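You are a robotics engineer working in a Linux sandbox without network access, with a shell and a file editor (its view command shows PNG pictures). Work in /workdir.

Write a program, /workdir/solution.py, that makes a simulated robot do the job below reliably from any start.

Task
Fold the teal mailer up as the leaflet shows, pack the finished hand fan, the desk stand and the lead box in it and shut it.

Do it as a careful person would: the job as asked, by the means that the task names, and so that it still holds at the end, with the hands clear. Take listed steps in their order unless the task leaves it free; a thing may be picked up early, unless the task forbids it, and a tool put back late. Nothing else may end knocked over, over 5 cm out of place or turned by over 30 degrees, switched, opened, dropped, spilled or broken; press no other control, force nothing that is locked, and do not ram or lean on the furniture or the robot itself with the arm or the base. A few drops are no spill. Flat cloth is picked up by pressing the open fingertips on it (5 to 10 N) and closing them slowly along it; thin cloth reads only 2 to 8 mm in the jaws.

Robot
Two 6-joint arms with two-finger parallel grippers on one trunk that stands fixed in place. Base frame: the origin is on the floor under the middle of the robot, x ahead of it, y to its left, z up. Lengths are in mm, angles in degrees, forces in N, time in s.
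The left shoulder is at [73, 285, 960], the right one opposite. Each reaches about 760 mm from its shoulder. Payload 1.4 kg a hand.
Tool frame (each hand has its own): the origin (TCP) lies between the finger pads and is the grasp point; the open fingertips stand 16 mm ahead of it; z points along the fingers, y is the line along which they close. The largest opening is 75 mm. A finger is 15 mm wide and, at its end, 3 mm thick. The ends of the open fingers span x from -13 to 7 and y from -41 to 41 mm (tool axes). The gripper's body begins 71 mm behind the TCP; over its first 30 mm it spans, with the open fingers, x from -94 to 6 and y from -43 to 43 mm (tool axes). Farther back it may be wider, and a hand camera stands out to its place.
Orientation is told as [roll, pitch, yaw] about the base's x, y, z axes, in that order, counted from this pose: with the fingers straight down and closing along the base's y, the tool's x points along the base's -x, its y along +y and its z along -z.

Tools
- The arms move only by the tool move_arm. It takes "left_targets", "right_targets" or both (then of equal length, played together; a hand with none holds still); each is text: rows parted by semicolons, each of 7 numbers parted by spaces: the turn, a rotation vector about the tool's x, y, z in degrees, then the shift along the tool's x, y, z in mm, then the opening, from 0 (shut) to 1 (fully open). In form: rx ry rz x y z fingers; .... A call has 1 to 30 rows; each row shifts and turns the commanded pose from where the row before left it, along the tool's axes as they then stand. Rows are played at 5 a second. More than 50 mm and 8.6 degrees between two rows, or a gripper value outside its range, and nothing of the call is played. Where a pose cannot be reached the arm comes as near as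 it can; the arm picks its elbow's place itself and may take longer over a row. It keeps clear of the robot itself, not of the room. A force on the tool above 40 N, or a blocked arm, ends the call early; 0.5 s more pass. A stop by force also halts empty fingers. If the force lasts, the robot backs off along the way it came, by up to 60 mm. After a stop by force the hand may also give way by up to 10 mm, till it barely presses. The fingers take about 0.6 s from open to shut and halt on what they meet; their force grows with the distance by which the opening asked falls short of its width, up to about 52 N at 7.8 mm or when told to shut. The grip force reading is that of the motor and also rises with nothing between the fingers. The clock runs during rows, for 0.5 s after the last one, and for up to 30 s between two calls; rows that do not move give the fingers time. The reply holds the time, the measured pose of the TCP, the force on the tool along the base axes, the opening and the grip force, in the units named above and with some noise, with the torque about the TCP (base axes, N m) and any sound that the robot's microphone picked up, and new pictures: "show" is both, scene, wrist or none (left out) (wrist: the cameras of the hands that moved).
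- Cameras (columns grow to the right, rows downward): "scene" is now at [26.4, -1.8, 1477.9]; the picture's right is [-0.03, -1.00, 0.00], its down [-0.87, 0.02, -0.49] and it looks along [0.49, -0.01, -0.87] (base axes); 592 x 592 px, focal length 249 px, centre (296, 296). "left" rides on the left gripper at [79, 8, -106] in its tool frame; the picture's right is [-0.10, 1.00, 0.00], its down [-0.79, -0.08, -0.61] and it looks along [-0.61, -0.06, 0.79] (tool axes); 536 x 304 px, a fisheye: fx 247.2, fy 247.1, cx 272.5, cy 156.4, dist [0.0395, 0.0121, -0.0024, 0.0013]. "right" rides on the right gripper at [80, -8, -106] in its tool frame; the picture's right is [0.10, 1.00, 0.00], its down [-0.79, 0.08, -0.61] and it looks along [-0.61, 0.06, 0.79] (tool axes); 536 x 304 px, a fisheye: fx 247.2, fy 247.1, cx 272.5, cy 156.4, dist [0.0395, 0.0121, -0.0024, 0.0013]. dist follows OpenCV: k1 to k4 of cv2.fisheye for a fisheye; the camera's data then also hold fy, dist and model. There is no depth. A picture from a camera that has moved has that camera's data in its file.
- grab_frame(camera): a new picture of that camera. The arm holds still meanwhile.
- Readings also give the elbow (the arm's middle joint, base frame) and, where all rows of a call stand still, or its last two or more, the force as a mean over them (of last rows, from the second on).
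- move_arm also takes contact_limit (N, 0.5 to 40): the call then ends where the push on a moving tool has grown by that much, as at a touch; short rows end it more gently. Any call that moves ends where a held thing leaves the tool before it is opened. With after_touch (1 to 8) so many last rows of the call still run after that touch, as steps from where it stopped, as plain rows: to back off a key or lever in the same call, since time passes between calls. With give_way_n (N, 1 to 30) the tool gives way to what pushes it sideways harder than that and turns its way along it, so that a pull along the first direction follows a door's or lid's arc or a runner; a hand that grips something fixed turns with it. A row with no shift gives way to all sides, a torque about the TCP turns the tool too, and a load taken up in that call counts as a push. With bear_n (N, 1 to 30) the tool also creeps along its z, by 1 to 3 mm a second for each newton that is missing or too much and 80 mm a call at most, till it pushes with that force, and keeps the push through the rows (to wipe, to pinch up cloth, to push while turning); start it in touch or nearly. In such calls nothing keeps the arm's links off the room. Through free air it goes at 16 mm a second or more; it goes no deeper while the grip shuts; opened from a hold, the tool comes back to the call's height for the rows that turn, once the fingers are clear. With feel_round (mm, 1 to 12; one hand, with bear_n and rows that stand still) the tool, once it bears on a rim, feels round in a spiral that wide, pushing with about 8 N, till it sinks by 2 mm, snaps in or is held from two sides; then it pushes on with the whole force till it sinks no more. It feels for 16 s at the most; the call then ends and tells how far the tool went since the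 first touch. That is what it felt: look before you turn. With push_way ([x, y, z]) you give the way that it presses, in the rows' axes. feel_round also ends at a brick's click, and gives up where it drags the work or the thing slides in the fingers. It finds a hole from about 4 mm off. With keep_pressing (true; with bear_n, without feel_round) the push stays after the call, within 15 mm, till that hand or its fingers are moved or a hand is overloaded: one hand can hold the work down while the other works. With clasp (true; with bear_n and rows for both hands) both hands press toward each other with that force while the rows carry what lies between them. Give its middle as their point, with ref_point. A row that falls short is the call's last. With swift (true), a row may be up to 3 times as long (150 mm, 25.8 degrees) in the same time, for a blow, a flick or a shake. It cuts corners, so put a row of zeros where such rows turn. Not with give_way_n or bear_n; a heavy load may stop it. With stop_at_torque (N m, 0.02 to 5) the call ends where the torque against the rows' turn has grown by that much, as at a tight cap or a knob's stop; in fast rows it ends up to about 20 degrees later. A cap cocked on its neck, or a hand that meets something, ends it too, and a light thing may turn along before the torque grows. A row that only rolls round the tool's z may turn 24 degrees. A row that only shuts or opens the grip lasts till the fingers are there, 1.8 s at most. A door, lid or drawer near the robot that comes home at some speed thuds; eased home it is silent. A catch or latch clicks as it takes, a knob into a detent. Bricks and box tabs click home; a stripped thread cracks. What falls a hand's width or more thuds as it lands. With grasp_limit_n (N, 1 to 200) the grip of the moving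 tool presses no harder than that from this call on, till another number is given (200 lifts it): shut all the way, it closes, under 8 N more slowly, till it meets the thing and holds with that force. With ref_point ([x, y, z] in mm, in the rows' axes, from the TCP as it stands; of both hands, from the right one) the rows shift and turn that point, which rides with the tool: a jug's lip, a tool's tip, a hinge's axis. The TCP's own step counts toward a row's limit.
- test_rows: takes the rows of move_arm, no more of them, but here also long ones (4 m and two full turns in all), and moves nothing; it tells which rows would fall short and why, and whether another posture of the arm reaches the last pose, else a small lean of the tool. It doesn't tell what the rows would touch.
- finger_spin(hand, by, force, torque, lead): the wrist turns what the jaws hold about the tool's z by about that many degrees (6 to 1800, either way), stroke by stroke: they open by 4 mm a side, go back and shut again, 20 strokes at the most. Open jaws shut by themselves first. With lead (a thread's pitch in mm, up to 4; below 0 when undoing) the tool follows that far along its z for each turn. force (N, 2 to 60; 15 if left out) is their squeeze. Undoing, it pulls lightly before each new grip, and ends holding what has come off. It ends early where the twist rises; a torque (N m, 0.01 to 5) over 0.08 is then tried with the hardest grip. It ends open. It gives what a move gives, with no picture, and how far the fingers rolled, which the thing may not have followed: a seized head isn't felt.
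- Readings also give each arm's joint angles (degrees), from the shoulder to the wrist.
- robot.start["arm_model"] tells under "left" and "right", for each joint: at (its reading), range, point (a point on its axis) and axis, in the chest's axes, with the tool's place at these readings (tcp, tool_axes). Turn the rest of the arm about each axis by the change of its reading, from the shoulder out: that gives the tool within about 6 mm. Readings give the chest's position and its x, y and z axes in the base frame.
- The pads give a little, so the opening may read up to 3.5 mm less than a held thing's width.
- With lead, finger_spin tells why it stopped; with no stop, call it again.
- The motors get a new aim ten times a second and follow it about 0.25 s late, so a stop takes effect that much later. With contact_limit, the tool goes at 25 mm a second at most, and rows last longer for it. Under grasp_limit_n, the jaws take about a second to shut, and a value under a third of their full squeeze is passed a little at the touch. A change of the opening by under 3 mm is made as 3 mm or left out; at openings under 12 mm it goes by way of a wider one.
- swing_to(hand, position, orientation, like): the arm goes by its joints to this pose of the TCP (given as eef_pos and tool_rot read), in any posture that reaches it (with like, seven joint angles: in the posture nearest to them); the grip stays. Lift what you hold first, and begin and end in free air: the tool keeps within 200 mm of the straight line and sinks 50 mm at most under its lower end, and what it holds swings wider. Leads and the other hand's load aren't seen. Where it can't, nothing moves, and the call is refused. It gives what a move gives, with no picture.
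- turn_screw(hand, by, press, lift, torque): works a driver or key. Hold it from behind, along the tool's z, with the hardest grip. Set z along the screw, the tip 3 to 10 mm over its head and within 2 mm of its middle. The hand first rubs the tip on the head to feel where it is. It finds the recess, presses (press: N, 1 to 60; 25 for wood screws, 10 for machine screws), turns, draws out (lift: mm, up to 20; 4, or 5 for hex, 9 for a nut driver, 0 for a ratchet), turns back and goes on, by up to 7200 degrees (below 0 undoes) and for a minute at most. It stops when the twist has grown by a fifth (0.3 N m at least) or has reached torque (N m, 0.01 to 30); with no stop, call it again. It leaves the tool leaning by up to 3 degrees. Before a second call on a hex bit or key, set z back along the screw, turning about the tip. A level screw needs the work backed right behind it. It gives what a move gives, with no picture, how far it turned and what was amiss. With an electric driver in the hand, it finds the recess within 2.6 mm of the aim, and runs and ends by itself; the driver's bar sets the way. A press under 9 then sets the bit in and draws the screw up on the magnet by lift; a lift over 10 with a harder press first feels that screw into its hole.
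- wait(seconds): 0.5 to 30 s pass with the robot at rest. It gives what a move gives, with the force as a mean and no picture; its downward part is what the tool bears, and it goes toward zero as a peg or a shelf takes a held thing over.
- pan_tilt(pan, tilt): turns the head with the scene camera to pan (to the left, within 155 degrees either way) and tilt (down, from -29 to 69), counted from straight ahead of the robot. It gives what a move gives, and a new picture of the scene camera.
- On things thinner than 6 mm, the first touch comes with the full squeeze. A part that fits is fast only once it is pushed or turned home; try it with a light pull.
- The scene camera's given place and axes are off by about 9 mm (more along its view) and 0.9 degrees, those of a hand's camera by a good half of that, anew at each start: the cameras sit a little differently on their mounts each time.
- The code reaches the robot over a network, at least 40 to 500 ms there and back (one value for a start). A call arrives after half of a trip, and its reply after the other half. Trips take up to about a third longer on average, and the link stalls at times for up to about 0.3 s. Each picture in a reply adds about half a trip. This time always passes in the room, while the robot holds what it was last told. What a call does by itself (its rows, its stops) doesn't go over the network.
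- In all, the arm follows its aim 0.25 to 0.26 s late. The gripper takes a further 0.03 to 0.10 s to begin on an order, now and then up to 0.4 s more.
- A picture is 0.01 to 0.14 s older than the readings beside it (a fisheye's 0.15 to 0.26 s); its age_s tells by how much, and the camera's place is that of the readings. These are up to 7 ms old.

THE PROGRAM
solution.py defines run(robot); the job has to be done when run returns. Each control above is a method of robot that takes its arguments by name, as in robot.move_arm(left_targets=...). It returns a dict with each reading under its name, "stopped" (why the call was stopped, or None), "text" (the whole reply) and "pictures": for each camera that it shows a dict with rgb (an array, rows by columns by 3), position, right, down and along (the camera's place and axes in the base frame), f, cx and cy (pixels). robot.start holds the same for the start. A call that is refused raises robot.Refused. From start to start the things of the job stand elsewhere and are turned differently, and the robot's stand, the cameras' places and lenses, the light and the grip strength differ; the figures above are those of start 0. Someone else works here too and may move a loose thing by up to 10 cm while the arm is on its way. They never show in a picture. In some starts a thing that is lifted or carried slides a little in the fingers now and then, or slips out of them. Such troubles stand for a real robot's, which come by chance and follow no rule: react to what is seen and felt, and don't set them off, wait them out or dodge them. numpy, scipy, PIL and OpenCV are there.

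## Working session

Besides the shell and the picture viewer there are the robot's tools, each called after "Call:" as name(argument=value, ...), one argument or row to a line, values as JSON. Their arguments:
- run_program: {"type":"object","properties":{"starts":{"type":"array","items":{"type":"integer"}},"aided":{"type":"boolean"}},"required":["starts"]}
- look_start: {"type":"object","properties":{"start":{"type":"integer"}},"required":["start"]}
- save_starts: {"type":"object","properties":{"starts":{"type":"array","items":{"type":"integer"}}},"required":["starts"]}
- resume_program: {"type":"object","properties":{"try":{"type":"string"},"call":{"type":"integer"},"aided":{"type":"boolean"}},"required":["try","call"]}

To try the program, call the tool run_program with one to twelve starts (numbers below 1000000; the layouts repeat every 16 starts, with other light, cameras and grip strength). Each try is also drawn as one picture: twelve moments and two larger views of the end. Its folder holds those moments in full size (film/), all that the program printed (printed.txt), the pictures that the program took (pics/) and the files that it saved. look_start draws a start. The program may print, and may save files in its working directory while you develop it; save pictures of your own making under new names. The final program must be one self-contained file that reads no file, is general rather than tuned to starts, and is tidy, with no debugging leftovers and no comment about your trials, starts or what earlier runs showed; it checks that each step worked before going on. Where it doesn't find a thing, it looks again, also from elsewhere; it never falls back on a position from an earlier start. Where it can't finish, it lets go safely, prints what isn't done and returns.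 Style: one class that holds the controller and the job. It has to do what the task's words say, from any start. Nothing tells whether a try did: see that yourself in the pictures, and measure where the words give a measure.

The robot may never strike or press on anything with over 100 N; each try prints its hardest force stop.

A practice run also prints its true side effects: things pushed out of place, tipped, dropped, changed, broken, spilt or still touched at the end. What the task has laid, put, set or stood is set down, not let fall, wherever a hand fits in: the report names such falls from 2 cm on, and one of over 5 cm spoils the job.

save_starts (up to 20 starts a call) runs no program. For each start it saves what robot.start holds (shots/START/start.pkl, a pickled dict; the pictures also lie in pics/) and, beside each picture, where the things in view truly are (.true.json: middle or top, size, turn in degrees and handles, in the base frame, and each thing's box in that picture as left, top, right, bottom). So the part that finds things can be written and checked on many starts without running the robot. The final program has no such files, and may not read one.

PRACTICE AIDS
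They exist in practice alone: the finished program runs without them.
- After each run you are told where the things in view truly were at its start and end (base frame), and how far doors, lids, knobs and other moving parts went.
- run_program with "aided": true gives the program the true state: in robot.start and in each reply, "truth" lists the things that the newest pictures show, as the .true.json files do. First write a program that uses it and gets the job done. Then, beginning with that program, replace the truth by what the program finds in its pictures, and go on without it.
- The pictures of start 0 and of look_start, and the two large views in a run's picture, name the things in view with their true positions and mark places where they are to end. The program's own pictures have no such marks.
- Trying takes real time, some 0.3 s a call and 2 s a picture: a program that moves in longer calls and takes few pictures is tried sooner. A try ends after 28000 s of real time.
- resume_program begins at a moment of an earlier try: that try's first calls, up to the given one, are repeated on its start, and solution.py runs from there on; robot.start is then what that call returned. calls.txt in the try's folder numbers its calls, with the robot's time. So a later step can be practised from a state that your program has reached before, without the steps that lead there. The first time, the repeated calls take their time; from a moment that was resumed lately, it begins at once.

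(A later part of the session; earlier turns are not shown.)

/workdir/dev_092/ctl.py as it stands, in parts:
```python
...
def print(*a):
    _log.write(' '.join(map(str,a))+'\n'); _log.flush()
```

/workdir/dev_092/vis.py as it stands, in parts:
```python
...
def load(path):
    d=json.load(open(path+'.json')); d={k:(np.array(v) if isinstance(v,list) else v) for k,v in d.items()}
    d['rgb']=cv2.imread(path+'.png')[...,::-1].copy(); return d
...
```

View /workdir/view/a.png

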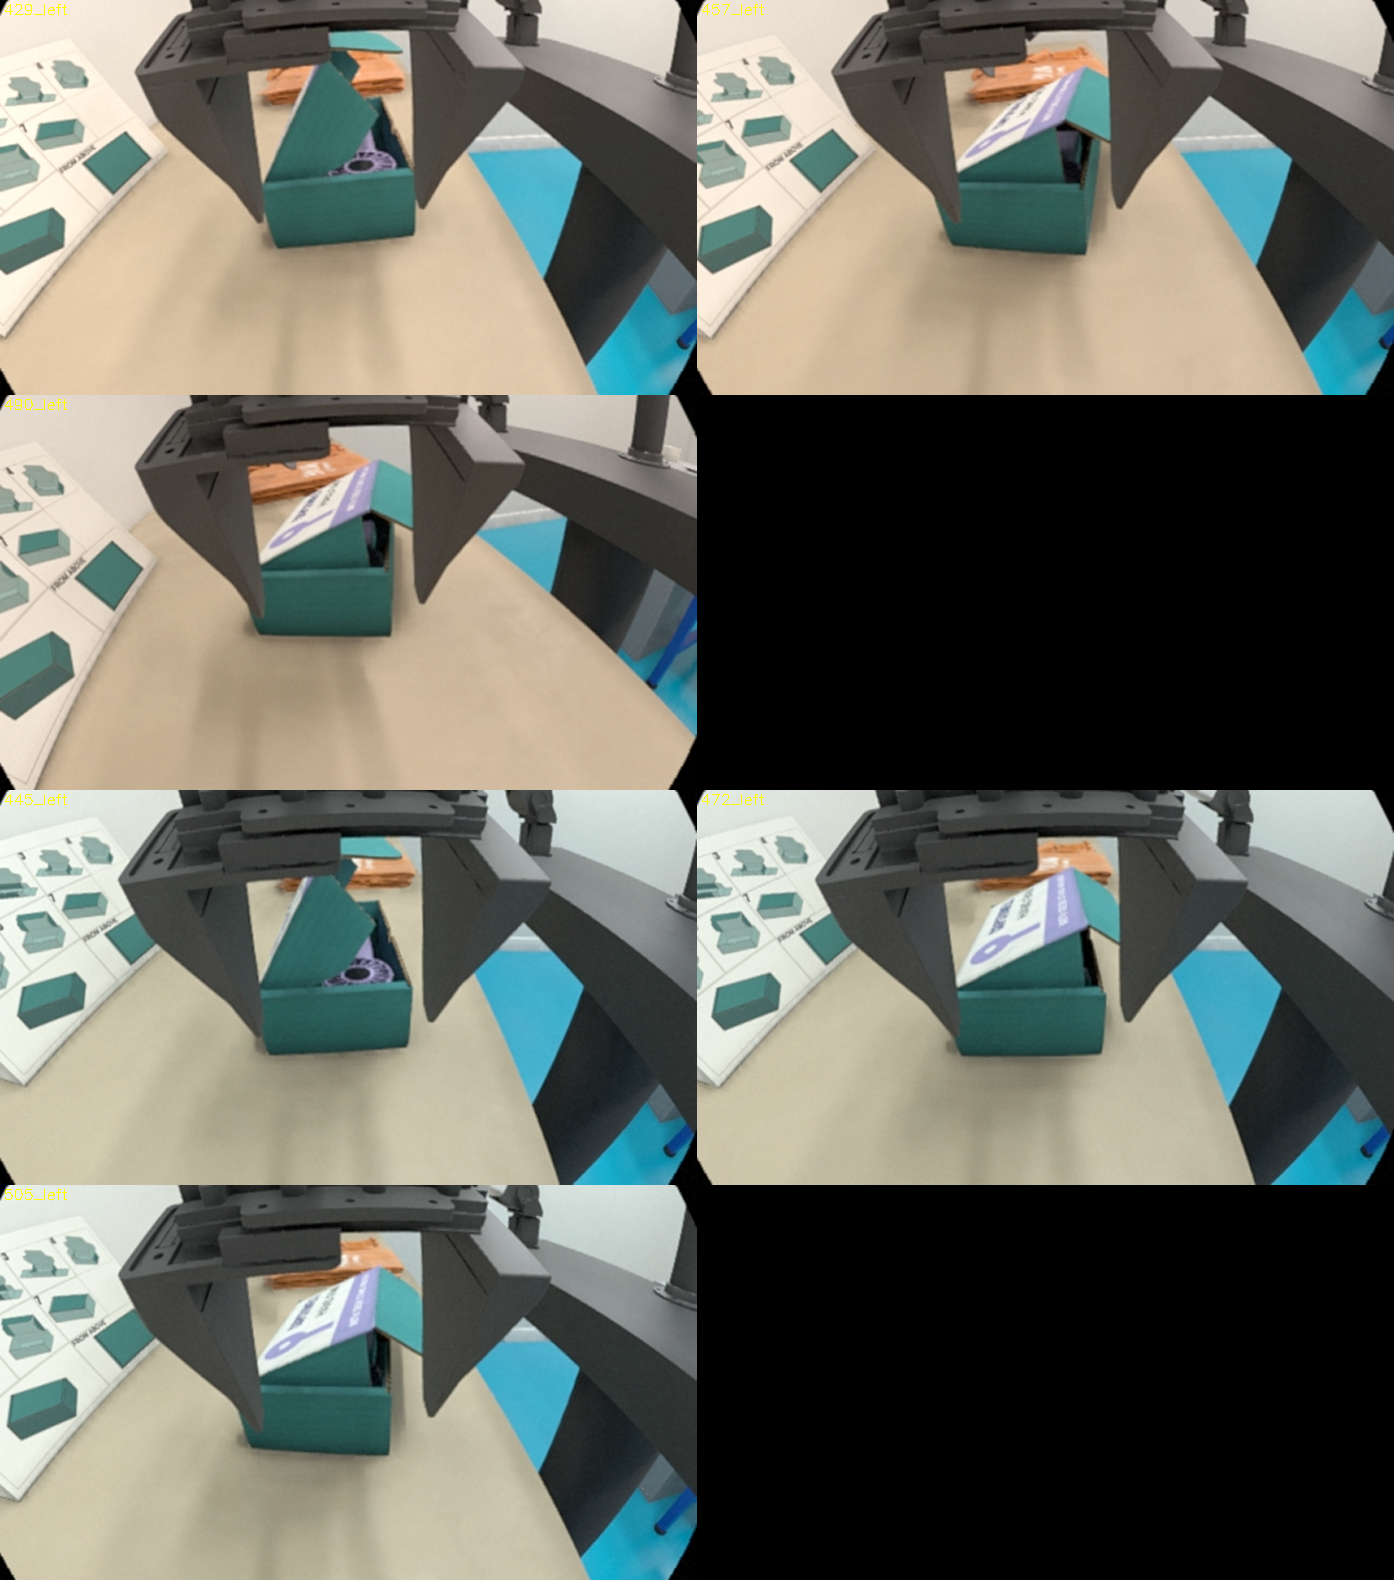

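```bash
cd /workdir; cat dev/dbg.py | head -150
```

```text
import pickle, time, base64
np.set_printoptions(precision=1, suppress=True, linewidth=200)
_log=open('log.txt','w')
def print(*a):
    _log.write(' '.join(map(str,a))+'\n'); _log.flush()
ACTIVE=0
class Dev(MailerJob):
    ncall=0; tough=1
    def __init__(s,robot,state=None):
        s.truth={}; s.rec=[]; s.snaps={}
        super().__init__(robot); s.note(robot.start)
        if state:
            s.__dict__.update(pickle.loads(base64.b64decode(state)))
    def note(s,r):
        for t in (r.get('truth') or []) if r.get('pictures') else []: s.truth[t['name'].replace('teal mailer ','').replace('finished ','')]=dict(t,t=r.get('t'),n=s.ncall+1)
    def snap(s):
        s.snaps[s.ncall]=pickle.dumps({k:v for k,v in s.__dict__.items() if k not in('robot','reading','rec','snaps')})
    def call(s,control,**a):
        r=super().call(control,**a); s.note(r); s.ncall+=1
        extra=[l for l in r['text'].split('\n') if not l.startswith(('t:','left_','right_','chest','head','left joints','right joints','stops so far'))]
        if r.get('stopped') or (extra and control!='grab_frame'): print('  #',s.ncall,re.sub(r'the commanded pose is now the measured one|.the readings are from after the stop.|approached as far as the arm can: |the force on the tool passed its limit','',' '.join(extra) or r.get('stopped'))[:150])
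        s.rec.append(dict(n=s.ncall,control=control,args=a,cmd=dict(s.command),goal=dict(s.goal),push=dict(s.push),heading=dict(s.heading),r={k:v for k,v in r.items() if k!='pictures'},pics={k:{a:b for a,b in v.items() if a!='rgb'} for k,v in r.get('pictures',{}).items()},box=(s.origin,s.yaw)))
        if (r.get('stopped') and 'force' in r['stopped'] or 'out of reach' in r['text']) and not getattr(s,'tough',0): raise RuntimeError('stop')
        return r
    def play(s,aims,**o):
        r=super().play(aims,**o); s.rec[-1]['cmd']=dict(s.command); return r
    def mark(s,tag):
        s.snap(); print('== MARK',tag,'call',s.ncall,'t',s.reading['t'])
        want={'back wall':{'back wall':72},'fold_walls':{'back wall':70,'front wall':70},'first side':{f'{s.first} inner wall':75,f'{s.first} outer wall':80},
              'fold_sides':{'right inner wall':75,'left inner wall':75,'right outer wall':80,'left outer wall':80},'flap':{'tuck flap':45},'wings':{'left lid wing':40,'right lid wing':40},
              'wings in':{'left lid wing':75,'right lid wing':75,'lid':18}}.get(tag,{})
        for k,v in want.items():
            if s.truth and s.truth[k]['n']>s.ncall-4 and s.truth[k]['now']<v and getattr(s,'strict',1): print(f'BAD {tag}: {k} {s.truth[k]["now"]}')
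    def save(s):
        pickle.dump(dict(rec=s.rec,snaps=s.snaps),open('rec.pkl','wb'))
    def ang(s,tag=''):
        t=s.reading['t']; m=s.truth.get('teal mailer')
        if not m: return
        short=lambda n:''.join(w[0] for w in n.split())
        print(f'[{s.ncall}]',tag,'| box',*(int(v) for v in m['centre']),int(m['yaw']+90),m['tilt'],' '.join(f"{short(n)}={v['now']:.0f}" for n,v in sorted(s.truth.items()) if 'now' in v and v['t']==t and abs(v['now'])>=1))
    def rep(s,h,spot=(0,0,16)):
        p,R=s.pose(h); g,G=s.goal[h]
        return f"{h[0]} {s.where(h,spot)} e={s.axes().T@(p+R@vec(*spot)-g-G@vec(*spot))} r={np.linalg.norm(to_rotvec(R@G.T)):.1f} F={s.axes().T@vec(*s.reading[h+'_wrist_force'])} o={s.reading[h+'_opening']}"
    def note_step(s,tag,hand,spot=(0,0,16),cam=None):
        if ACTIVE or tag=='end':
            s.call('grab_frame',camera='scene'); n=s.ncall
            if cam or getattr(s,'wrist',0): s.call('grab_frame',camera=hand)
        s.snap()
        if not s.truth or not (ACTIVE or tag=='end'): return print(f"[{s.ncall}] {tag}:",s.rep(hand,vec(*spot)*vec(1,SIDE[hand],1)))
        m=s.truth['teal mailer']; short=lambda n:''.join(w[0] for w in n.split()).replace('llw','lwing').replace('rlw','rwing')
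        t=s.reading['t']
        print(f"[{s.ncall} {t:.0f}s] {tag}:",s.rep(hand,vec(*spot)*vec(1,SIDE[hand],1)),'| box',*(int(v) for v in m['centre']),int(m['yaw']+90),m['tilt'],' '.join(f"{short(k)}={v['now']:.0f}" for k,v in sorted(s.truth.items()) if 'now' in v and v.get('n',0)>=n and abs(v['now'])>=2),s.tabs())
    def tabs(s):
        out=''
        for h in HANDS:
            try: a=np.cumsum([s.truth[f'{h} {n}']['now'] for n in ('outer wall','wall top','inner wall')])
            except KeyError: continue
            if a[2]>240: out+=f" tab{h[0]}={113.3+vec(65,6.7,67)@np.cos(np.radians(a)):.1f},{1.5+vec(65,6.7,67)@np.sin(np.radians(a)):.1f}"
        return out
    def debug(s,*a): print(*a)
    def traced(s,e):
        import traceback; print('EXC' if type(e)!=RuntimeError else 'at',repr(e),[f'{f.name}:{f.lineno}' for f in traceback.extract_tb(e.__traceback__)])
    def truebox(s):
        m=s.truth['teal mailer']; s.origin=vec(*m['centre'][:2],TABLE)+getattr(s,'dO',0); s.yaw=m['yaw']+90+getattr(s,'dY',0)
    def located(s,shown,belied,doubts):
        m=s.truth.get('teal mailer')
        if not m: return print('  locate',s.origin[:2],round(s.yaw,1),round(shown,2),round(belied,2),{k:round(s.angles[k]) for k in doubts})
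        yaw=m['yaw']+90; o=vec(*m['centre'][:2],TABLE)+turn(Z,yaw)@vec(-64*(1-cosd(m['tilt'])),0,0)
        def tr(k): return m['tilt'] if k=='floor' else s.truth.get({'front':'front wall','back':'back wall','flap':'tuck flap'}.get(k,k.replace('_wing',' lid wing').replace('_',' ')),{}).get('now',0)
        print(f'  locate[{s.ncall}] d=',(s.origin-o-getattr(s,'dO',0))[:2],round(s.yaw-yaw-getattr(s,'dY',0),1),'q',round(shown,2),round(belied,2),' '.join(f"{k}={tr(k):.0f}{s.angles[k]-tr(k):+.0f}" for k in doubts),*(() if ACTIVE else ('| box',*(int(v) for v in m['centre']),int(yaw),m['tilt'],' '.join(f"{''.join(w[0] for w in k.split()).replace('llw','lwing').replace('rlw','rwing')}={v['now']:.0f}" for k,v in sorted(s.truth.items()) if 'now' in v and v.get('n',0)>=s.ncall-2 and abs(v['now'])>=2),s.tabs())))
    def spotted(s,name,pic,x,shown,belied):
        t=s.truth.get(name)
        if not t: return print('  spot',name,pic['name'],x,round(shown,2),round(belied,2))
        per=360 if name==FAN else 180
        print(f'  spot[{s.ncall}]',name,pic['name'],x,'d=',x[:2]-t['centre'][:2]-getattr(s,'dO',vec(0,0))[:2],round((x[2]-t['yaw']+per/2)%per-per/2,1),'q',round(shown,2),round(belied,2))
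    def seated(s,name,x,shown,belied,solids,pose):
        t=s.truth.get(name); v=np.vstack(solids(x)); v0=np.vstack(solids(x*0))
        ax=pose[1]@(turn(Y,x[2])@s.seat[1]).T; c=pose[0]-ax@(s.seat[0]+(x[0],0,x[1]))+ax@vec(0,0,{FAN:22,STAND:13,LEAD_BOX:11}[name])
        print(f'  seat[{s.ncall}]',name,x,'q',round(shown,2),round(belied,2),*(('d=',(c-vec(*t['centre'])-getattr(s,'dO',0))@ax,'tilt',t['tilt']) if t else ()))
    def survey(s):
        if s.truth: s.tie()
        super().survey()
    def items(s):
        if not s.truth: return
        m=s.truth['teal mailer']; A=turn(Z,m['yaw']+90)
        print('   items',{n[-4:]:(*((vec(*s.truth[n]['centre'])-vec(*m['centre'][:2],740))@A).round().astype(int).tolist(),int(s.truth[n]['yaw']-m['yaw']-90),s.truth[n]['tilt']) for n in SHAPES if n in s.truth})
    def two(s,tag,cam=None):
        s.note_step(tag,'left',(0,37.5*s.opening['left']+1,16),cam); print('       ',s.rep('right',(0,-37.5*s.opening['right']-1,16)))
    def tie(s):
        m=s.truth['teal mailer']; s.dO=s.origin-vec(*m['centre'][:2],TABLE); s.dY=s.yaw-m['yaw']-90; print('tie',s.dO,s.dY)
def run(robot):
    s=Dev(robot,globals().get('STATE') if robot.start['t']>1 else None)
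    try: exp(s)
    except Exception:
        import traceback,sys; e=sys.exc_info(); print('EXC',repr(e[1]),[f'{f.name}:{f.lineno}' for f in traceback.extract_tb(e[2])])
    s.mark('end'); s.save()
```

```bash
cd /workdir; python3 - <<'E'
import pickle
R=pickle.load(open('runs/093_start39/rec.pkl','rb'))
print(R.keys())
for x in R['rec']:
    if 389<=x['n']<=400: print(x['n'],x['control'],list(x.keys()),'truth' in x['r'], len(x['r'].get('truth',[])))
E
for r in 085 086 089 093; do for d in runs/${r}_start*; do echo -n "${d##*/} "; grep -E "^\[[0-9]+( [0-9]+s)?\] (66|72|6[0-9]|7[0-9]) \[" $d/log.txt | head -5 | sed -E 's/^\[[0-9]+( [0-9]+s)?\] ([0-9]+) \[([0-9. ]+)\] \[ *([0-9.]+).*F=\[([^]]*)\].*/\2(\3|\4|\5)/' | tr -s ' ' | head -3 | tr '\n' ' '; echo; done; done
```

```text
dict_keys(['rec', 'snaps'])
389 grab_frame ['n', 'control', 'args', 'cmd', 'goal', 'push', 'heading', 'r', 'pics', 'box'] True 16
390 wait ['n', 'control', 'args', 'cmd', 'goal', 'push', 'heading', 'r', 'pics', 'box'] True 16
391 grab_frame ['n', 'control', 'args', 'cmd', 'goal', 'push', 'heading', 'r', 'pics', 'box'] True 16
392 move_arm ['n', 'control', 'args', 'cmd', 'goal', 'push', 'heading', 'r', 'pics', 'box'] True 16
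393 move_arm ['n', 'control', 'args', 'cmd', 'goal', 'push', 'heading', 'r', 'pics', 'box'] True 16
394 move_arm ['n', 'control', 'args', 'cmd', 'goal', 'push', 'heading', 'r', 'pics', 'box'] True 16
395 move_arm ['n', 'control', 'args', 'cmd', 'goal', 'push', 'heading', 'r', 'pics', 'box'] True 16
396 move_arm ['n', 'control', 'args', 'cmd', 'goal', 'push', 'heading', 'r', 'pics', 'box'] True 16
397 move_arm ['n', 'control', 'args', 'cmd', 'goal', 'push', 'heading', 'r', 'pics', 'box'] True 15
398 move_arm ['n', 'control', 'args', 'cmd', 'goal', 'push', 'heading', 'r', 'pics', 'box'] True 15
399 move_arm ['n', 'control', 'args', 'cmd', 'goal', 'push', 'heading', 'r', 'pics', 'box'] True 15
400 move_arm ['n', 'control', 'args', 'cmd', 'goal', 'push', 'heading', 'r', 'pics', 'box'] True 15
085_start0 60(103. 57.|72.9|-1.7 3.6 1.4) 66(103. 62.|72.8|0. 1. 4.4) 72(107. 69.|70.7| 2. -3.4 5.6) 
085_start13 60(106. 57.|72.3|-0.8 3.4 3.5) 66(110. 64.|72.6| 1.3 -0.4 3.6) 72(108. 70.|71.7| 1.3 -1.9 5.2) 
085_start14 60(106. 55.|72.2|-0.7 -0.3 6.3) 66(112. 65.|73.|-0.2 -0.5 3. ) 72(111. 71.|72.9|-0.9 0.5 1.5) 
085_start15 60(104. 57.|71.7|-0.8 3.6 2.3) 66(108. 62.|68.8|-0.3 2.3 2.9) 72(109. 70.|70.5| 0.1 -0. 4.2) 
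085_start4 60(102. 56.|71.2|-2.6 3.6 1.8) 66(105. 62.|71.5|-1.2 0.7 5. ) 72(110. 72.|72.6| 1.5 -1.4 2.2) 
085_start5 60(109. 58.|72.6|-2.9 4.1 7.1) 66(109. 65.|72.9|-1.8 0.9 3.2) 72(109. 71.|73.|-0.6 0.3 2. ) 
085_start6 60(105. 58.|72.|-3. 3.8 1.9) 66(110. 64.|72.5|-0. -0.4 2.2) 72(104. 69.|72.9| 0.3 -2.2 5.6) 
085_start8 60(106. 57.|71.2|-0. 1.8 5.6) 66(112. 65.|71.9|1.4 0. 2.5) 72(111. 70.|72.5| 1.4 -0.8 2.1) 
086_start16 60(105. 56.|73.7|-2.9 2.5 1.9) 66(107. 62.|72.4|-3.5 -2. 7.3) 72(112. 70.|73.|-1.7 -1.9 3.4) 
086_start17 60(106. 57.|72.9|-3.4 2.4 3.4) 66(111. 58.|72.9|-3.3 2.1 4.2) 72(110. 58.|72.9|-3. 1.8 4. ) 
086_start18 60(108. 59.|72.7| 0.3 -0.3 2.3) 66(105. 63.|72.4| 0.6 -1.3 4.8) 72(110. 70.|72.9| 0.3 -1.1 1.5) 
086_start19 60(110. 59.|72.1|-1. 0.7 4.9) 66(114. 64.|72.7| 0.7 -2.9 3.8) 72(114. 64.|72.9| 1.2 -2.3 3.3) 
086_start20 60(111. 58.|73.|-1.3 -1.4 3.3) 66(109. 65.|73.3|-6. 4.9 4.8) 72(109. 71.|73.1|-1.2 -0. 2.6) 
086_start21 60(107. 57.|71.9| 1.5 -3. 0.3) 66(111. 64.|72.2|-1.4 0.6 5.2) 72(109. 69.|72.9|-1.5 -1.3 4.3) 
086_start22 60(103. 56.|72.|-2. 2.8 0.3) 66(108. 62.|70.5| 0.4 -2.2 4.8) 72(112. 71.|72.7| 1.4 -1.9 1.9) 
086_start23 
086_start25 60(109. 58.|72.3|-0.6 -2.1 2.5) 66(107. 63.|73.|-0.9 -1.8 2.7) 72(106. 69.|73.|-3. 2.9 4.2) 
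086_start26 60(104. 56.|72.4|-2.5 3.6 0.9) 66(106. 62.|71.8| 0.1 -0.3 6.8) 72(111. 71.|72.9|-0.7 -0.3 3.8) 
086_start27 60(106. 57.|72.2|-2.7 4.4 2.2) 66(110. 64.|72.3| 1.5 -1.1 3. ) 72(110. 70.|72.8| 1.7 -1.2 2.5) 
086_start28 60(108. 55.|71.4| 2.8 -1.8 2.2) 66(106. 55.|72.9| 1.7 -2. 1.8) 72(106. 55.|73.1| 1.8 -2.1 1.1) 
089_start23 60(100. 54.|71.5|-0.2 0.7 5.8) 66(110. 64.|67.1| 0.8 -1.4 5. ) 72(114. 71.|70.8| 3. -1.7 3.6) 
089_start29 60(110. 58.|73.|-5.2 5.9 2.9) 66(105. 61.|72.9|-0.9 -1.1 4.3) 72(110. 71.|72.8|-1.8 2.2 4.8) 
089_start30 60(107. 57.|72.7| 0.2 -0.5 5.8) 66(112. 65.|72.9| 0.3 -0.6 2.8) 72(111. 71.|73.|-0. -1.3 1.7) 
089_start31 60(105. 56.|72.2|-1.2 4. 3.5) 66(105. 63.|72.7|-0.7 1.2 6.6) 72(112. 71.|72.9| 0.5 -0.4 3.5) 
089_start32 60(111. 58.|73.2|-2.7 -0.1 2.4) 66(103. 60.|68.9|-0.6 -1.3 4.1) 72(109. 69.|69.5|-1.1 -3.1 7.7) 
089_start33 60(106. 56.|72.9|-3.3 4.7 3.8) 66(109. 65.|73.1|-2.9 1.3 7.3) 72(109. 71.|72.9|-1.5 0.4 4. ) 
089_start34 60(105. 56.|72.9|-2.4 3.2 4.7) 66(105. 62.|72.7| 0.7 -0.4 5.1) 72(111. 71.|73.1| 0.8 -0.8 2.6) 
089_start35 60(105. 57.|72.7| 2.1 -1.9 2.1) 66(109. 64.|72.7|-3.2 1.9 5.4) 72(106. 69.|72.7|-0.5 -1.3 4.9) 
089_start36 
089_start37 60(112. 58.|72.8|-4.1 3.6 3.1) 66(105. 62.|72.9|-2.5 0.3 5.6) 72(110. 71.|72.9|-0.9 -1.3 3.6) 
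089_start38 60(110. 58.|73.1|-3.2 2.6 5.8) 66(111. 64.|73.|-0.1 -0.6 2.8) 72(105. 68.|73.|-0.3 -0.4 5.1) 
089_start40 60(104. 54.|70.8|-2.3 2. 1.7) 66(110. 64.|70.9|-0.7 -1.2 5.6) 72(114. 71.|72.2| 1.3 -2.8 3.4) 
093_start29 60(110. 59.|73.|-0.2 -0.6 4. ) 66(110. 65.|73.1|-0.9 -0.5 4.1) 72(109. 71.|73.1|-0.3 -0.1 3.1) 
093_start36 60(105. 55.|72.3|-0.1 1.6 4.4) 66(109. 63.|70.6|-3.3 1. 3.1) 72(108. 69.|71.7|-1.2 0.2 3.8) 
093_start39 60(111. 60.|80.4|-6.8 -0.5 1.9) 66(106. 63.|80.7|-10.7 3.7 5.2) 72(104. 64.|83.1|-15.1 2.1 15.8) 
093_start41 60(104. 56.|72.8|-2.6 3.1 2.4) 66(104. 63.|72.|-0.9 0.8 6.2) 72(110. 71.|72.8| 1.1 -0.7 1.8) 
093_start42 60(110. 58.|72.9|-0.3 -1.2 3.1) 66(104. 63.|72.9|-0.4 0.8 4.6) 72(112. 71.|72.7|0.1 0.1 2.2) 
093_start43 60(106. 57.|72.8|-2. 4.2 4.2) 66(111. 65.|72.7|0.9 0.6 1. ) 72(111. 71.|72.9|-0.1 -0.9 3.6) 
093_start44 60(113. 58.|73.3|-3.6 -0.7 2.7) 66(111. 63.|73.2|-3.1 -0.6 2.5) 72(104. 67.|72.7|-3.3 1.4 5.3) 
093_start45 60(106. 56.|71.5|-1.1 1.3 -0.4) 66(105. 62.|72.2|-1.5 0.7 5.5) 72(111. 69.|69.6|-3. 0.4 5.5) 
093_start46 60(105. 57.|72.9|-1.8 2.3 2.2) 66(110. 64.|72.9|-0. -0.1 3.3) 72(109. 71.|72.9|-2.5 1.4 5.8) 
093_start47 60(108. 57.|73.8|-5.2 4.4 1.7) 66(105. 62.|73.|-4.3 4.1 3.3) 72(109. 70.|72.9|-2.2 -0. 3.3) 
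093_start48 60(105. 56.|72.6|-3.2 3.7 3.6) 66(105. 64.|72.7|-1.1 1.3 5.4) 72(112. 72.|73.|1.7 0.1 3.1) 
093_start49 
```

```bash
cd /workdir; cat dev/g5.py
```

```text
    # ------------------------------------------------------------------ shutting

    @staticmethod
    def on_lid(lid, point):
        """A point of the lid's frame (from its crease outward, left, inward) in the box frame."""
        return vec(64.5, 0, 66.5) + turn(Y, -90 - lid) @ point

    def hold_side_wall(self, hand):
        """Pinch a finished side wall from above."""
        lean = (0, 25, 0)
        for _ in range(3):
            self.go(hand, ((-55, 200, 130), lean, 0.4), step=35)
            if not self.locate():
                raise RuntimeError('the box does not stand as it should')
            self.go(hand, ((-48, 112, 95), lean), step=30)
            self.go(hand, ((-40, 112, 72), lean), ((-30, 111, 40), lean), step=14)
            if self.pinch(((-30, 110, 40), lean, 0), hand, widest=13):
                self.note_grip(hand, hinged=False)
                self.note_step('side wall', hand)
                return
            self.leave_side_wall(hand)
        raise RuntimeError('the side wall was missed')

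    def fold_flap(self, hand):
        """Pinch the tuck flap from its side and fold it in, while the lid leans back."""
        def way(lid, flap, opening=0.0, force=0.0, back=0.0):
            R = turn(Z, -8) @ turn(X, -90) @ DOWN
            point = vec(124.7, 0, 0) + turn(Y, -flap) @ (vec(24, 58, 0) - back * R[:, 2])
            return self.on_lid(lid, point), turn(Y, -90 - lid - flap) @ R, opening, force * vec(cosd(lid), 0, sind(lid))

        for _ in range(4):
            self.go(hand, ((45, 260, 215), (60, 10, 10), 0.7), step=35)
            self.locate(lid=5, flap=10)
            lid, flap = self.angles['lid'] + 0.5 * (self.angles['back'] - 90), self.angles['flap']
            if flap > 52:
                return
            flap *= flap > 15
            self.go(hand, way(lid, flap, 0.7, back=70), step=35)
            self.go(hand, way(lid, flap, 0.7), step=14)
            if self.pinch(way(lid, flap), hand):
                self.note_step('flap', hand)
                self.go(hand, *[way(-a / 5.5, a, force=2 + a / 35) for a in np.linspace(flap, 118, 7)[1:]], step=14)
                self.call('wait', seconds=4)
                self.note_step('held', hand)
                self.go(hand, way(-8, 90, force=2), way(0, 68), step=16)
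                lid, flap, self.angles['flap'] = 0, 64, 67
            self.go(hand, *[way(lid, flap, 0.45, back=back) for back in (0, 0, 0, 75)], step=16)
        raise RuntimeError('the tuck flap does not stay folded')

    def at_wing(self, wing, opening=0.0, back=0.0):
        """The waypoint of a hand that pinches a wing of the upright lid."""
        R = turn(X, max(wing, 9)) @ turn(Z, -14) @ turn(X, -90) @ DOWN
        point = vec(70, 101.7, 0) + turn(X, wing) @ vec(0, 34, 0) - back * R[:, 2]
        return self.on_lid(1, point), turn(Y, -91) @ R, opening, -Z * (opening == 0)

    def fold_wings(self):
        """Pinch both wings, and bend each in turn past square while the other hand holds the box."""
        def as_seen(*stages):
            return {hand: [self.way(hand, *way(min(self.angles[hand + '_wing'], 70), *stage)) for stage in stages]
                    for hand in HANDS}

        def arc(start, end):
            return [way(wing) for wing in np.linspace(start, end, 5)[1:]]

        way = self.at_wing
        for far in (112, 116, 120, None):
            self.both(((0, 270, 170), (45, 10, 20), 0.6), step=35)
            self.locate(left_wing=12, right_wing=12, lid=6)
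            wings = self.angles['left_wing'], self.angles['right_wing']
            if min(wings) > (57 if far else 50):
                return
            if not far:
                raise RuntimeError('the wings do not stay folded')
            self.move(**as_seen((0.6, 60)), step=35)
            self.move(**as_seen((0.6,)), step=14)
            self.move(**as_seen(*[(0,)] * 5), grasp_limit_n=200)
            self.two('wings')
            if all(1 < self.reading[hand + '_opening'] < 6 for hand in HANDS):
                self.both(*arc(np.clip(max(wings), 5, 55), 55), step=14)
                for hand in HANDS:
                    self.go(hand, *arc(55, far), step=14)
                    self.call('wait', seconds=4)
                    self.two('held')
                    self.go(hand, *arc(far, 62), step=14)
                self.angles.update(left_wing=62, right_wing=62)
            self.move(**as_seen((0.6,), (0.6,), (0.6,), (0.6, 55)), step=14)

    def astride(self, lid, wing, width=55, force=0.0, press=0.0, out=0.0, lean=15):
        """The waypoint of a hand that has one finger on a wing and the other on the back of the lid."""
        R = turn(X, -lean) @ turn(Z, -45) @ np.column_stack([X, Z, -Y])
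        point = vec(88, 101.7 + out, 0) + turn(X, wing) @ vec(0, 35, -1.5)
        T = turn(Y, -90 - lid)
        return self.on_lid(lid, point), T @ R, width / 75, T @ vec(0, -force, press), (5, width / 2 + 1, 16)

    def tuck_wings(self):
        """Hold both wings in and draw the lid down; tells whether they are caught inside the side walls."""
        way = self.astride
        self.both(way(2, 65, out=45), step=30)
        self.both(way(2, 65, force=1), way(2, 80, force=3), way(2, 98, force=5, lean=18), step=8)
        self.two('in')
        self.both(way(8, 98, 42, 5, 1, lean=20), way(20, 98, 40, 5, 2, lean=22), step=8)
        self.two('20')
        self.both(way(32, 98, 40, 5, 2, lean=25), way(42, 98, 40, 5, 2.5, lean=25), step=8)
        self.two('42')
        self.both(way(56, 110, 40, 2, 2, lean=25), way(66, 110, 40, 2, 2.5, lean=25), step=8)
        self.call('wait', seconds=3)
        self.two('66')
        self.both(way(50, 100, 52, lean=25), way(42, 70, 55, out=35, lean=25), step=12)
        self.both(((-10, 230, 190), (20, 10, 80), 0.8), step=30)
        self.angles.update(left_wing=86, right_wing=86, lid=30)
        self.origin = self.to_base((-20, 0, 0))
        self.locate(left_wing=8, right_wing=8, lid=10, flap=10)
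        return self.angles['lid'] > 18

    def look_from_side(self):
        """Fit the angles of lid and flap to a picture from the left hand, which sees them edge on."""
        self.go('left', ((-10, 215, 115), (20, 5, 85), 1), ((-10, 215, 115), (20, 5, 85)), step=30)
        scene, side, place = self.shot('scene'), self.shot('left'), (self.origin, self.yaw)
        for lid, flap in ((self.angles['lid'], self.angles['flap']), (35, 68), (68, 100), (90, 90)):
            self.origin, self.yaw = place
            self.angles.update(lid=lid, flap=flap)
            if self.locate(scene) and self.locate(side, lid=12, flap=10):
                return
        raise RuntimeError('the lid does not stand as it should')

    def on_flap(self, lid, along, width, force=0.0, press=0.0):
        """The waypoint of the left hand with one finger on the tuck flap and the other on the back of the lid."""
        push = turn(Y, -90 - lid) @ (-force * unit((along, 0, 18)) + press * Z)
        return self.way('left', self.on_lid(lid, vec(along, 0, 36)), (17, max(lid - 45, 21 - lid / 2), 90),
                        width / 75, push, (0, -width / 2 - 1, 16))

    def on_top(self, lid, rake, width, press=0.0, off=0.0):
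        """The waypoint of the left hand with its rear finger on the lid, and leaning by the rake from square to it."""
        return self.way('left', self.on_lid(lid, vec(70, 0, -2 - off)), (12, lid - 90 + rake, 90), width / 75,
                        turn(Y, -90 - lid) @ (press * Z), (0, width / 2 + 1, 16))

    def tuck_flap(self):
        """Bend the flap in till it passes the front wall, and press the lid home; the other hand backs the box."""
        def backstop(force):
            return self.way('right', (73, 11, 40), lean, 0, (-force, 0, 0))

        def found():
            x, _, z = self.where('left', (0, -27, 16)) - self.on_lid(0, (0, 0, 0))
            return math.hypot(x, z), math.degrees(math.atan2(-x, z)) - 19

        way, lean, start = self.on_flap, (51, -5, 25), self.angles['lid'] - 6
        behind = [self.way('right', point, lean, 0) for point in ((90, 170, 110), (100, 22, 48))]
        above = self.way('left', (-20, 130, 210), (20, 10, 90), 0.72)
        self.move(left=[above, way(start - 12, 152, 54)], right=behind, step=30)
        self.move(left=[way(start, 152, 54), way(max(start + 8, 42), 150, 54, press=1)],
                  right=[backstop(0), backstop(0.5)], step=9)
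        self.note_step('A', 'left')
        start = max(start + 8, 43)
        self.move(left=[way(start, 130, 54, 2, 1), way(start + 2, 106, 52, 5, 1.5)],
                  right=[backstop(1.5), backstop(2.5)], step=8)
        for lid in np.linspace(start + 4, 72, 5):
            self.origin = self.to_base((np.clip(self.where('right')[0] - 73, -4, 4), 0, 0))
            self.move(left=[way(lid, 106, 52, 6.5, 2)], step=8)
            self.settle('left', within=4, most=7)
            self.note_step(f'{lid:.0f} {np.round(found())} {self.where("right")} {self.trim["left"]}', 'left', (0, -27, 16))
        radius, lid = found()
        self.trim['left'] = np.zeros(6)
        if radius < 121 and lid > 65:
            self.move(left=[self.on_top(73, 30, 58, 2.5), self.on_top(75, 12, 72, 3)], right=[backstop(0)], step=8)
            self.note_step('turned', 'left', (0, 37, 16))
            self.move(left=[self.on_top(82, 3, 75, 4), self.on_top(90, -5, 75, 7)], step=8)
            self.call('wait', seconds=5)
            self.note_step('pressed', 'left', (0, 38, 16))
            self.move(left=[self.on_top(90, -5, 75), self.on_top(90, -5, 75, off=45)], step=10)
            self.angles.update(lid=88, flap=90)
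        else:
            self.move(left=[way(lid - 10, 110, 52, 4), way(45, 150, 56), way(25, 155, 60)],
                      right=[backstop(0)], step=10)
            self.angles.update(lid=38, flap=70)
        self.move(left=[above], right=behind[::-1], step=25)
        self.note_step('off', 'left')

    def shut_lid(self):
        """Tuck the flap in, till the lid is seen to stay down."""
        for _ in range(4):
            self.look_from_side()
            self.note_step('side view', 'left')
            if self.angles['lid'] > 84:
                return
            if self.angles['lid'] > 64:
                self.press_lid()
            elif self.angles['flap'] > 50:
                self.tuck_flap()
        raise RuntimeError('the lid does not stay shut')

    def press_lid(self):
        """Press home a lid whose flap is already behind the front wall."""
        lean = (15, 0, 30)
        self.go('left', ((-30, 120, 150), lean, 0), ((-30, 10, 140), lean), step=25)
        self.go('left', ((-25, 0, 110), lean), ((-30, 0, 68), lean, 0, (0, 0, -3)),
                ((-30, 0, 68), lean, 0, (0, 0, -9)), step=8)
        self.call('wait', seconds=5)
        self.go('left', ((-30, 0, 100), lean), ((-30, 150, 150), lean), step=20)
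        self.angles.update(lid=88, flap=90)
```

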